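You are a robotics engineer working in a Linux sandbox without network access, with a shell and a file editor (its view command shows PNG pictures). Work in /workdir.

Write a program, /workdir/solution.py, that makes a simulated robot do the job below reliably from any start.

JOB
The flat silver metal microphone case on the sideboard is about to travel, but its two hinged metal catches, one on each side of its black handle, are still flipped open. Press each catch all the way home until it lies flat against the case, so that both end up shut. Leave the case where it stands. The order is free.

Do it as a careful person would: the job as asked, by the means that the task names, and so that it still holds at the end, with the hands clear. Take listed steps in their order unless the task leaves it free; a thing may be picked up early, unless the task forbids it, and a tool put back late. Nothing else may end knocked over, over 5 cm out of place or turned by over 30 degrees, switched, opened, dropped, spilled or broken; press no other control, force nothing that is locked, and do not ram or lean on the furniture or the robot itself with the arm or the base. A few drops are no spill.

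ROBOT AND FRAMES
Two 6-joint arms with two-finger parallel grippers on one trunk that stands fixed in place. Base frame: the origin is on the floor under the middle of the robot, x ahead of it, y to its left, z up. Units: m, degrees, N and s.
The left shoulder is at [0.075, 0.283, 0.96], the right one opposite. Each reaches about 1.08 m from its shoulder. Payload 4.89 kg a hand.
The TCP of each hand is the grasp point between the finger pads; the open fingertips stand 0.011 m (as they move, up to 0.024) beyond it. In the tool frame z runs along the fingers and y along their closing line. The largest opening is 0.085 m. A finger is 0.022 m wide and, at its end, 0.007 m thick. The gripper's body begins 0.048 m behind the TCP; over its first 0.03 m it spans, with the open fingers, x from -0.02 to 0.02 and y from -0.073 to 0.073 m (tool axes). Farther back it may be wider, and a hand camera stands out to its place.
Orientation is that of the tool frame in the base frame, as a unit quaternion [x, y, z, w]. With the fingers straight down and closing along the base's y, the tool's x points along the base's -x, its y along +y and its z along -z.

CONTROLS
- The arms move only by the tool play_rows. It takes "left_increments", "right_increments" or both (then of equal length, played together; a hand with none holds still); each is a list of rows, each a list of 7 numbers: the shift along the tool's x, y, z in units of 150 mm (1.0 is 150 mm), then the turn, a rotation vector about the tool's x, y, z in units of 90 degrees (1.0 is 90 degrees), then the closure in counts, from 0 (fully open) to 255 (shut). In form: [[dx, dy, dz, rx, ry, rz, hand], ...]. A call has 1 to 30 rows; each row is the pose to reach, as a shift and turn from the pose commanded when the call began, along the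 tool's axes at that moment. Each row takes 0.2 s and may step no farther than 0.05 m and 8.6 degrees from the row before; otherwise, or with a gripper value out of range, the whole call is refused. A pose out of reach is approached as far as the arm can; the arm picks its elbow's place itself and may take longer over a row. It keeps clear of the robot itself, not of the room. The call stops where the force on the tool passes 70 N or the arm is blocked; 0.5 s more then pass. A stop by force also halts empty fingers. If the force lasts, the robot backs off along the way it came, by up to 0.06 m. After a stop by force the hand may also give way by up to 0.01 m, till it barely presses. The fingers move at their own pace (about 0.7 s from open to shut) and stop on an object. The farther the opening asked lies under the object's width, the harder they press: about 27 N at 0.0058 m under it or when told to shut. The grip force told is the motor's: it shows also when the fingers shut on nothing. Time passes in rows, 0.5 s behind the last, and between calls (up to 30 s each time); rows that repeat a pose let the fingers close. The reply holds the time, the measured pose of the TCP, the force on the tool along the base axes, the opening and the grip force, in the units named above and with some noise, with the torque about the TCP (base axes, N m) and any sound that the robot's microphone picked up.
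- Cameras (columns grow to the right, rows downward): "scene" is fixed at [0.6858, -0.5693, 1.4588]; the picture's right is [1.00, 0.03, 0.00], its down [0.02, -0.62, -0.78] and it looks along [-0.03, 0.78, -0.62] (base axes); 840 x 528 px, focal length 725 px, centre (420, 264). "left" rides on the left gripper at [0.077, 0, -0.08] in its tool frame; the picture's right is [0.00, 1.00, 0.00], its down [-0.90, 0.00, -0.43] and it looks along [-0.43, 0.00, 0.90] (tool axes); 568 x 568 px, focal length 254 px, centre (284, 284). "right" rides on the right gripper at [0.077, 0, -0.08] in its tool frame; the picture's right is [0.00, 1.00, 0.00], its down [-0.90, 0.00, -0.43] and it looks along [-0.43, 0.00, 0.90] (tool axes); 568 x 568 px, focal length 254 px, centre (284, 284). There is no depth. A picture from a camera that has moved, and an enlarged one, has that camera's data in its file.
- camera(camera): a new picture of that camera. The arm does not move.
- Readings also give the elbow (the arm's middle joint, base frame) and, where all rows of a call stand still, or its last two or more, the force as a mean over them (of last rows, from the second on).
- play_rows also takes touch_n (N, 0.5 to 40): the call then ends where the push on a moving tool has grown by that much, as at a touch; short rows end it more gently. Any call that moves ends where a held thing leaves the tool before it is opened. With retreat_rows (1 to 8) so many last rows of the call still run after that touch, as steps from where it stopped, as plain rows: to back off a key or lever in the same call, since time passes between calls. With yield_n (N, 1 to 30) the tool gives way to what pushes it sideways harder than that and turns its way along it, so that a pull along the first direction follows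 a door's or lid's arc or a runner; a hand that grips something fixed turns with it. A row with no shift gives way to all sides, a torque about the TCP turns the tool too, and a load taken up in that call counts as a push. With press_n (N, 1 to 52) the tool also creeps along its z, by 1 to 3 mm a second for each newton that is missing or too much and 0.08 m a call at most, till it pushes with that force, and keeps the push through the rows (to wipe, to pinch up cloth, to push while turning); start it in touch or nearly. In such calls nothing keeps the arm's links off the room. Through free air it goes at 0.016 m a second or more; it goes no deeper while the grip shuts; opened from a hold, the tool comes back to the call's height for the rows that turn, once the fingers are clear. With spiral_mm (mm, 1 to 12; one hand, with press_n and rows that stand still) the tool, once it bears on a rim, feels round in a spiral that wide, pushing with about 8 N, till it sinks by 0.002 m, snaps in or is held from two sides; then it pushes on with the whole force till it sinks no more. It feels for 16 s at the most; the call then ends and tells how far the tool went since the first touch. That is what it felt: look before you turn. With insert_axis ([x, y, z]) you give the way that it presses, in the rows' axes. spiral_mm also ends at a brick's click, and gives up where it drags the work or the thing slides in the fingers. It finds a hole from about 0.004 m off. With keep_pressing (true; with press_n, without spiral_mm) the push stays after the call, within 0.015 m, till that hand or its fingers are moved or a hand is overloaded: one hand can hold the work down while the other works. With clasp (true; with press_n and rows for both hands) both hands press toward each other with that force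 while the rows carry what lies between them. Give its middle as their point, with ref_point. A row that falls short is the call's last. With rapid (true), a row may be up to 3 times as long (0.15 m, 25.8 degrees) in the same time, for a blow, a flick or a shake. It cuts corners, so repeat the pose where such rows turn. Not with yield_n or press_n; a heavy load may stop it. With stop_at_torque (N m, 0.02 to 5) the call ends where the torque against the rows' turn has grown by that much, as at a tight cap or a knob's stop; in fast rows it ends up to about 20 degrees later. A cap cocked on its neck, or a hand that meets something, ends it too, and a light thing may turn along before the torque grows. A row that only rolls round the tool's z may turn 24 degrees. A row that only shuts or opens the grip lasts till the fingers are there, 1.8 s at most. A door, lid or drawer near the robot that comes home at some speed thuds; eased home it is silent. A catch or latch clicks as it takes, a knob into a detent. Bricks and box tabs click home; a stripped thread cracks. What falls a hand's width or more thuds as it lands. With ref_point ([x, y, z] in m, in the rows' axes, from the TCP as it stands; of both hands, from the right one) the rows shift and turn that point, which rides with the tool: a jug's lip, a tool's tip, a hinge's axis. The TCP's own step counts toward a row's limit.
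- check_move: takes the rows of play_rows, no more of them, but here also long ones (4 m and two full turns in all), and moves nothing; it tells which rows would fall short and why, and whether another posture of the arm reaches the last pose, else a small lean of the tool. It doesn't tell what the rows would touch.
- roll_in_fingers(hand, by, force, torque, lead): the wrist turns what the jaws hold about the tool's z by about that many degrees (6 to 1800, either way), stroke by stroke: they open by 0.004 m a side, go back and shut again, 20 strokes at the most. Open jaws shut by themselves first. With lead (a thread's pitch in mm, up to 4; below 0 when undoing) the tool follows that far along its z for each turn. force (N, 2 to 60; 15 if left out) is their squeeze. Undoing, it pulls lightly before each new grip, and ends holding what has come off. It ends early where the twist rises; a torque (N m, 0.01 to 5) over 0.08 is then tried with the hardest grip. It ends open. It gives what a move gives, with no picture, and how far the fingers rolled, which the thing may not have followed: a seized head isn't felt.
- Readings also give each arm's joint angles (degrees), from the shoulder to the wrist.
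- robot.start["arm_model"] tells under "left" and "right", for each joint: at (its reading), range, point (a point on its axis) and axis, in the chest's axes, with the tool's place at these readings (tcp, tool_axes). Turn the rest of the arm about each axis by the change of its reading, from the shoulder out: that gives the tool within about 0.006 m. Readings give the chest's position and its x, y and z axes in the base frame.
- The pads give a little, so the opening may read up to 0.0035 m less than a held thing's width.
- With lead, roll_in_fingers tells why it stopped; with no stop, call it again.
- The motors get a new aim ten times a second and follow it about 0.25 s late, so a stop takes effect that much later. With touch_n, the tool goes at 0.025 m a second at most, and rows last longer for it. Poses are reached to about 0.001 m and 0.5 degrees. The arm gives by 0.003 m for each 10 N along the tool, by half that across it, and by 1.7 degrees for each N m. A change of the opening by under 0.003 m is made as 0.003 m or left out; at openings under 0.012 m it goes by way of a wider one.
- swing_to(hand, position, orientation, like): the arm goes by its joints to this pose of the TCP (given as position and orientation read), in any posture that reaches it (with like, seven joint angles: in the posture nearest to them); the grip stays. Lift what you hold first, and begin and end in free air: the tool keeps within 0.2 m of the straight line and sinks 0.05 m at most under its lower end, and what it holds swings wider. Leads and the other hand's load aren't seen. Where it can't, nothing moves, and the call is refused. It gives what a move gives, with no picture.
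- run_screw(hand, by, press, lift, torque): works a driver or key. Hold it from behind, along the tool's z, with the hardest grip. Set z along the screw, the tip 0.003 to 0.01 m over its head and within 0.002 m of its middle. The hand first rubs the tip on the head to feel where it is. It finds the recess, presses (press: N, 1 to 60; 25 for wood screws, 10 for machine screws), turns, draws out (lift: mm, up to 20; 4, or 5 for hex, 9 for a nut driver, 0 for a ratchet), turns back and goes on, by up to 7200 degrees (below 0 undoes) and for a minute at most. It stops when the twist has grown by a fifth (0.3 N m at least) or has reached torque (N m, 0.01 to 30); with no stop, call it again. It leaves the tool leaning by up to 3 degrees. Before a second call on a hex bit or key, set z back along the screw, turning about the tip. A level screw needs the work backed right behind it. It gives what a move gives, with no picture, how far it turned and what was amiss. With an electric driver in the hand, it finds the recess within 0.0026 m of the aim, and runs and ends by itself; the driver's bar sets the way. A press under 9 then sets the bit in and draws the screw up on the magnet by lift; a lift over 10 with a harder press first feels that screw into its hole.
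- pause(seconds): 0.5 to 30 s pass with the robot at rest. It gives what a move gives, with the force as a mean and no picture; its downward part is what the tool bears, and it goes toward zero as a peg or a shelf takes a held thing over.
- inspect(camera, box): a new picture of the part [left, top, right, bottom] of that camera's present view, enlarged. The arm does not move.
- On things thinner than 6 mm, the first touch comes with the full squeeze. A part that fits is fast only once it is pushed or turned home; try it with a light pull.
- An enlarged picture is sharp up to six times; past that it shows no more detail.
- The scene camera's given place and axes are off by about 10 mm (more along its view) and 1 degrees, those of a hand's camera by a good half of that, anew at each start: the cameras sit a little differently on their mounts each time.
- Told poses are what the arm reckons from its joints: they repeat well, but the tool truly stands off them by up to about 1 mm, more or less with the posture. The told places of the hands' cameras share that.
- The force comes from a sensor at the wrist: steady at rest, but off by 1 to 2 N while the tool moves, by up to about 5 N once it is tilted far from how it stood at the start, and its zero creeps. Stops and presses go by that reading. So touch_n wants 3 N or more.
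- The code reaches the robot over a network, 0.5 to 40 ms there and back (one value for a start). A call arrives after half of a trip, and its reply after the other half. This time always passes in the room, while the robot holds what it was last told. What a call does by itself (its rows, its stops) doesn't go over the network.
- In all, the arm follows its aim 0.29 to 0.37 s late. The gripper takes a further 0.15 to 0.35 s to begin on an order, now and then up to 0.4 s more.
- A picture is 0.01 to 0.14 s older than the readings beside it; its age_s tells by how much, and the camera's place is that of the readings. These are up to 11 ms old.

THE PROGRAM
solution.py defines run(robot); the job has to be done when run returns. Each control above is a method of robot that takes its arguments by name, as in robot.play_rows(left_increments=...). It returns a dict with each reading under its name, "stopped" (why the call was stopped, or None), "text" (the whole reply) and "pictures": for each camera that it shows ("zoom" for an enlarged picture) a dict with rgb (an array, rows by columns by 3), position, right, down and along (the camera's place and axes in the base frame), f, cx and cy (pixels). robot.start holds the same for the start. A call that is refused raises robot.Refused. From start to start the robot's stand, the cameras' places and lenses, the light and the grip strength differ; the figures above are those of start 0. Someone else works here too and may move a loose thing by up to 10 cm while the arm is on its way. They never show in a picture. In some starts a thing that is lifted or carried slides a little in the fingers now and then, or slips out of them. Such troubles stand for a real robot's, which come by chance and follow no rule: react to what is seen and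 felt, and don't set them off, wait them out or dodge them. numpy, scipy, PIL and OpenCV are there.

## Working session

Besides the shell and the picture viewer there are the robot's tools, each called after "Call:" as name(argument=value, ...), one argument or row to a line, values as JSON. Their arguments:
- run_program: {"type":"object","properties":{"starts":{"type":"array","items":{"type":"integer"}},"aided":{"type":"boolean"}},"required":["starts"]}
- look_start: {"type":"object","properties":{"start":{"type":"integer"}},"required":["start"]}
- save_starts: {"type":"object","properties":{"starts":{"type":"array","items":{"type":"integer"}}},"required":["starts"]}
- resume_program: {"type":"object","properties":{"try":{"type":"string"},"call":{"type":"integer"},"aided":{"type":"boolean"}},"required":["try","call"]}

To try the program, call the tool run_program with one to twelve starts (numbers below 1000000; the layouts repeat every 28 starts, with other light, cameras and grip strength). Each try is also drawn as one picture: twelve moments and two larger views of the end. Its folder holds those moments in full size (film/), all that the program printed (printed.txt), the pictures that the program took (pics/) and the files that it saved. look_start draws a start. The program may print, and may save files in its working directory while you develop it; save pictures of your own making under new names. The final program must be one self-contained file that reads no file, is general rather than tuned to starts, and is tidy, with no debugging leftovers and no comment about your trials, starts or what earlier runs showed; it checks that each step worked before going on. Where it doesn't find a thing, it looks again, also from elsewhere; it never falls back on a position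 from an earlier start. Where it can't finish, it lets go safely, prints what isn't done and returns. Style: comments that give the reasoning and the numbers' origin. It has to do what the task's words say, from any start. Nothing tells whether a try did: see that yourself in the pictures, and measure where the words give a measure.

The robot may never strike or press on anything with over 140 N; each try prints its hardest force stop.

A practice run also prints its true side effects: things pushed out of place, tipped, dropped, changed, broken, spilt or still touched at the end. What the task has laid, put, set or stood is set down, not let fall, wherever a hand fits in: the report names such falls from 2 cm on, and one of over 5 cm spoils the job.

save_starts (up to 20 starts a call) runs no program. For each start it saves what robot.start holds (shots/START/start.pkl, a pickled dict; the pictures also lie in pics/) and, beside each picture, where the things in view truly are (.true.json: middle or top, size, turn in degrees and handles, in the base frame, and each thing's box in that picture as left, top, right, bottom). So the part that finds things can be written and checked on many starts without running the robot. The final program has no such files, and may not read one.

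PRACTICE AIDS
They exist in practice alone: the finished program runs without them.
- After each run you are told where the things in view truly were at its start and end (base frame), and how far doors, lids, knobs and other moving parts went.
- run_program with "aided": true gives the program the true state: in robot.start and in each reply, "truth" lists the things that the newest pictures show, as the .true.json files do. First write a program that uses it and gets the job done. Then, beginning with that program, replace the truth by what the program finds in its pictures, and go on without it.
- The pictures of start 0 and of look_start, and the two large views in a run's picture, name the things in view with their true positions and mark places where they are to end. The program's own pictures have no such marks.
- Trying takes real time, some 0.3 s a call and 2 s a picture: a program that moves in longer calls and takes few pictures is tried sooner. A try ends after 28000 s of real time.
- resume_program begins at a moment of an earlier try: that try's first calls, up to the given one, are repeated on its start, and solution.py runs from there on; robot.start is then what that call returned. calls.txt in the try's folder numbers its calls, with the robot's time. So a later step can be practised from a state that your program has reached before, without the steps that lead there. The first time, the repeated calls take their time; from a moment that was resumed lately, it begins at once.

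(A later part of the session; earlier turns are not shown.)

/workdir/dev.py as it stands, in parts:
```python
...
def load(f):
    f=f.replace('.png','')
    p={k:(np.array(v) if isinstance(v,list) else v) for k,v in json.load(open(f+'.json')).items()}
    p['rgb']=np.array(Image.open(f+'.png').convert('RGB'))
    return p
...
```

View /workdir/v.png

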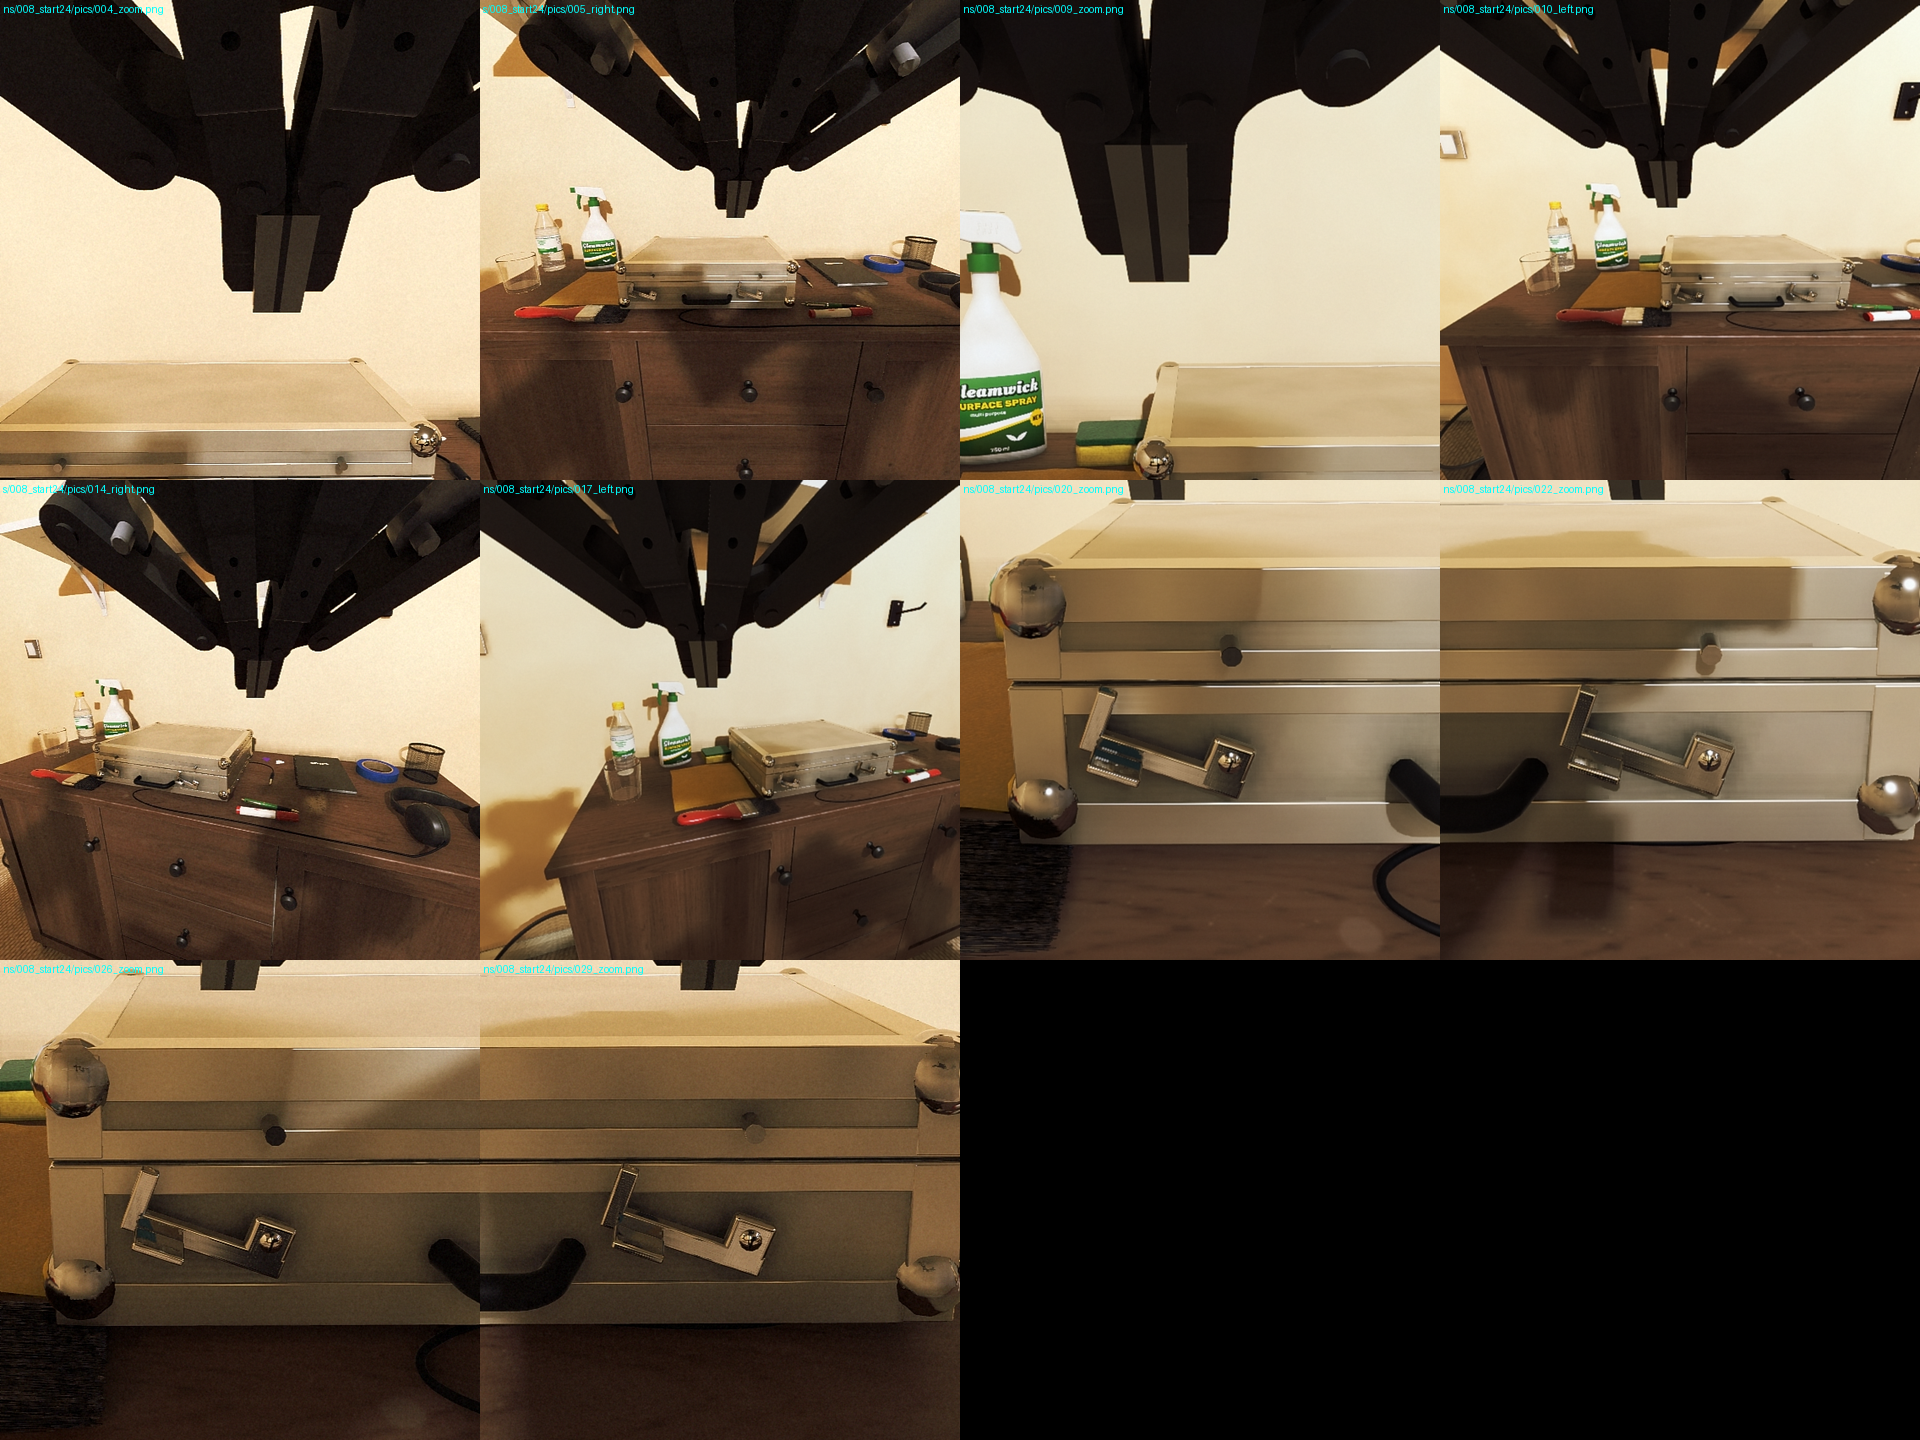

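```bash
cd /workdir && cat > t5.py <<'EOF'
import pickle,numpy as np,glob,sys
from scipy.spatial.transform import Rotation
for d in sorted(glob.glob('runs/008*')):
    data,T,me=pickle.load(open(d+'/data.pkl','rb'))
    print(d,me)
    for tag,h,pic,rep in data:
        print(' ',tag,h,np.round(pic['position'],4),np.round(pic['along'],3),round(pic['f'],1),pic['rgb'].shape, list(rep)[:8])
s=pickle.load(open('shots/24/start.pkl','rb'))
print({k:v for k,v in s.items() if k not in ('pictures','arm_model','text')})
print({k:v for k,v in s['pictures']['right'].items() if k!='rgb'})
EOF
python3 t5.py; cat runs/008_start24/calls.txt | cut -c1-200 | head -12
```

```text
runs/008_start24 {'left': array([-0.00729788, -0.00240775,  0.00107131]), 'right': array([ 0.00933234,  0.00133997, -0.02649752])}
  tips right right [ 0.3309 -0.05    1.0694] [ 0.967  0.002 -0.254] 663.2 (568, 568, 3) ['stopped', 'text', '2.61 times; it has an f, cx and cy of its own']
  survey 0 right [ 0.3309 -0.0501  1.0695] [ 0.967  0.002 -0.254] 254.5 (568, 568, 3) ['stopped', 'text', 'taken']
  tips left left [0.3299 0.1501 1.07  ] [ 0.968 -0.001 -0.249] 749.1 (568, 568, 3) ['stopped', 'text', '2.94 times; it has an f, cx and cy of its own']
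  survey 1 left [0.3299 0.1502 1.07  ] [ 0.968 -0.001 -0.249] 254.5 (568, 568, 3) ['stopped', 'text', 'taken']
  survey 2 right [ 0.331  -0.3499  1.1196] [ 0.935  0.251 -0.251] 254.5 (568, 568, 3) ['stopped', 'text', 'taken']
  survey 3 left [0.3297 0.3997 1.1205] [ 0.937 -0.247 -0.248] 254.5 (568, 568, 3) ['stopped', 'text', 'taken']
  hook left left left [0.5469 0.1222 0.9599] [ 0.968  0.004 -0.252] 669.4 (568, 568, 3) ['stopped', 'text', '2.63 times; it has an f, cx and cy of its own']
  hook left right left [ 0.5466 -0.1056  0.9611] [ 0.968  0.004 -0.252] 669.4 (568, 568, 3) ['stopped', 'text', '2.63 times; it has an f, cx and cy of its own']
  hook right left right [0.547  0.1235 0.9587] [ 0.968  0.002 -0.251] 757.0 (568, 568, 3) ['stopped', 'text', '2.97 times; it has an f, cx and cy of its own']
  hook right right right [ 0.5474 -0.1042  0.9596] [ 0.968  0.003 -0.251] 757.0 (568, 568, 3) ['stopped', 'text', '2.97 times; it has an f, cx and cy of its own']
runs/008_start3 {'left': array([ 0.00170229, -0.00579619, -0.0032596 ]), 'right': array([ 0.00317614, -0.00441274, -0.00557701])}
  tips right right [ 0.3304 -0.0503  1.0705] [ 0.969  0.002 -0.249] 749.1 (568, 568, 3) ['stopped', 'text', '2.94 times; it has an f, cx and cy of its own']
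  survey 0 right [ 0.3305 -0.0504  1.0705] [ 0.968  0.002 -0.249] 254.5 (568, 568, 3) ['stopped', 'text', 'taken']
  tips left left [0.33   0.1502 1.0701] [ 0.968  0.001 -0.253] 745.3 (568, 568, 3) ['stopped', 'text', '2.93 times; it has an f, cx and cy of its own']
  survey 1 left [0.33   0.1503 1.0701] [ 0.968  0.001 -0.253] 254.5 (568, 568, 3) ['stopped', 'text', 'taken']
  survey 2 right [ 0.3301 -0.349   1.1206] [ 0.935  0.249 -0.252] 254.5 (568, 568, 3) ['stopped', 'text', 'taken']
  survey 3 left [0.3301 0.3995 1.1201] [ 0.936 -0.246 -0.251] 254.5 (568, 568, 3) ['stopped', 'text', 'taken']
  hook left left left [0.4963 0.1232 0.9598] [ 0.967 -0.002 -0.253] 682.0 (568, 568, 3) ['stopped', 'text', '2.68 times; it has an f, cx and cy of its own']
  hook left right left [ 0.497  -0.1047  0.959 ] [ 0.968  0.002 -0.249] 682.0 (568, 568, 3) ['stopped', 'text', '2.68 times; it has an f, cx and cy of its own']
  hook right left right [0.4969 0.1234 0.9603] [ 0.968 -0.002 -0.25 ] 691.8 (568, 568, 3) ['stopped', 'text', '2.72 times; it has an f, cx and cy of its own']
  hook right right right [ 0.4973 -0.1053  0.96  ] [ 0.968 -0.002 -0.25 ] 691.8 (568, 568, 3) ['stopped', 'text', '2.72 times; it has an f, cx and cy of its own']
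runs/008_start4 {'left': array([-0.00107719,  0.00239313, -0.01252675]), 'right': array([-0.00214217,  0.00057395,  0.00028116])}
  tips right right [ 0.3307 -0.0499  1.0693] [ 0.969  0.001 -0.248] 745.3 (568, 568, 3) ['stopped', 'text', '2.93 times; it has an f, cx and cy of its own']
  survey 0 right [ 0.3307 -0.05    1.0693] [ 0.969  0.001 -0.248] 254.5 (568, 568, 3) ['stopped', 'text', 'taken']
  tips left left [0.3303 0.1496 1.0696] [ 0.969  0.003 -0.246] 753.0 (568, 568, 3) ['stopped', 'text', '2.96 times; it has an f, cx and cy of its own']
  survey 1 left [0.3303 0.1497 1.0696] [ 0.969  0.003 -0.246] 254.5 (568, 568, 3) ['stopped', 'text', 'taken']
  survey 2 right [ 0.33   -0.3494  1.1197] [ 0.936  0.247 -0.252] 254.5 (568, 568, 3) ['stopped', 'text', 'taken']
  survey 3 left [0.3296 0.4    1.1202] [ 0.936 -0.253 -0.245] 254.5 (568, 568, 3) ['stopped', 'text', 'taken']
  hook left left left [0.5464 0.0725 0.9601] [ 0.969  0.    -0.248] 712.2 (568, 568, 3) ['stopped', 'text', '2.80 times; it has an f, cx and cy of its own']
  hook left right left [ 0.547  -0.1554  0.9601] [ 0.968  0.001 -0.249] 712.2 (568, 568, 3) ['stopped', 'text', '2.80 times; it has an f, cx and cy of its own']
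  hook right left right [0.5474 0.0737 0.9586] [ 0.968 -0.002 -0.249] 672.5 (568, 568, 3) ['stopped', 'text', '2.64 times; it has an f, cx and cy of its own']
  hook right right right [ 0.5473 -0.1549  0.9592] [ 0.969 -0.002 -0.249] 672.5 (568, 568, 3) ['stopped', 'text', '2.64 times; it has an f, cx and cy of its own']
{'stopped': None, 'time': 0.0, 'left_position': [0.562, 0.2414, 1.0469], 'left_orientation': [0.0, 1.0, 0.0, 0.0], 'left_wrist_force': [0.0, 0.0, 0.0], 'left_moment': [0.0, 0.0, 0.0], 'left_width': 0.0851, 'left_grip_force': 0.1, 'left_joint angles': [5.0, 4.7, 0.0, 99.2, 104.0, 90.0, 5.0], 'left_elbow': [0.095, 0.4101, 1.384], 'right_position': [0.5021, -0.2482, 1.1131], 'right_orientation': [0.001, 1.0, 0.0, 0.001], 'right_wrist_force': [0.0, 0.0, 0.0], 'right_moment': [0.0, 0.0, 0.0], 'right_width': 0.0851, 'right_grip_force': 0.1, 'right_joint angles': [4.8, -4.9, 0.0, 99.0, 94.2, 90.0, 4.8], 'right_elbow': [0.023, -0.416, 1.3829], 'chest position': [0.0002, -0.0002, 0.96], 'chest axes': [[1.0, -0.0004, 0.0], [0.0004, 1.0, 0.0], [0.0, 0.0, 1.0]]}
{'position': array([ 0.4311, -0.2482,  1.1831]), 'right': array([-2.0e-04,  1.0e+00,  1.6e-03]), 'down': array([ 9.022e-01, -6.000e-04,  4.313e-01]), 'along': array([ 0.4313,  0.0016, -0.9022]), 'f': 254.5, 'cx': 284.0, 'cy': 284.0, 'age_s': 0.039}
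1 2.7 s play_rows
2 5.1 s play_rows
3 5.1 s inspect
4 5.5 s camera
5 8.8 s play_rows
6 11.6 s play_rows
7 11.6 s inspect
8 11.9 s camera
9 14.8 s play_rows
10 16.6 s play_rows
11 16.7 s camera
12 18.5 s play_rows
```

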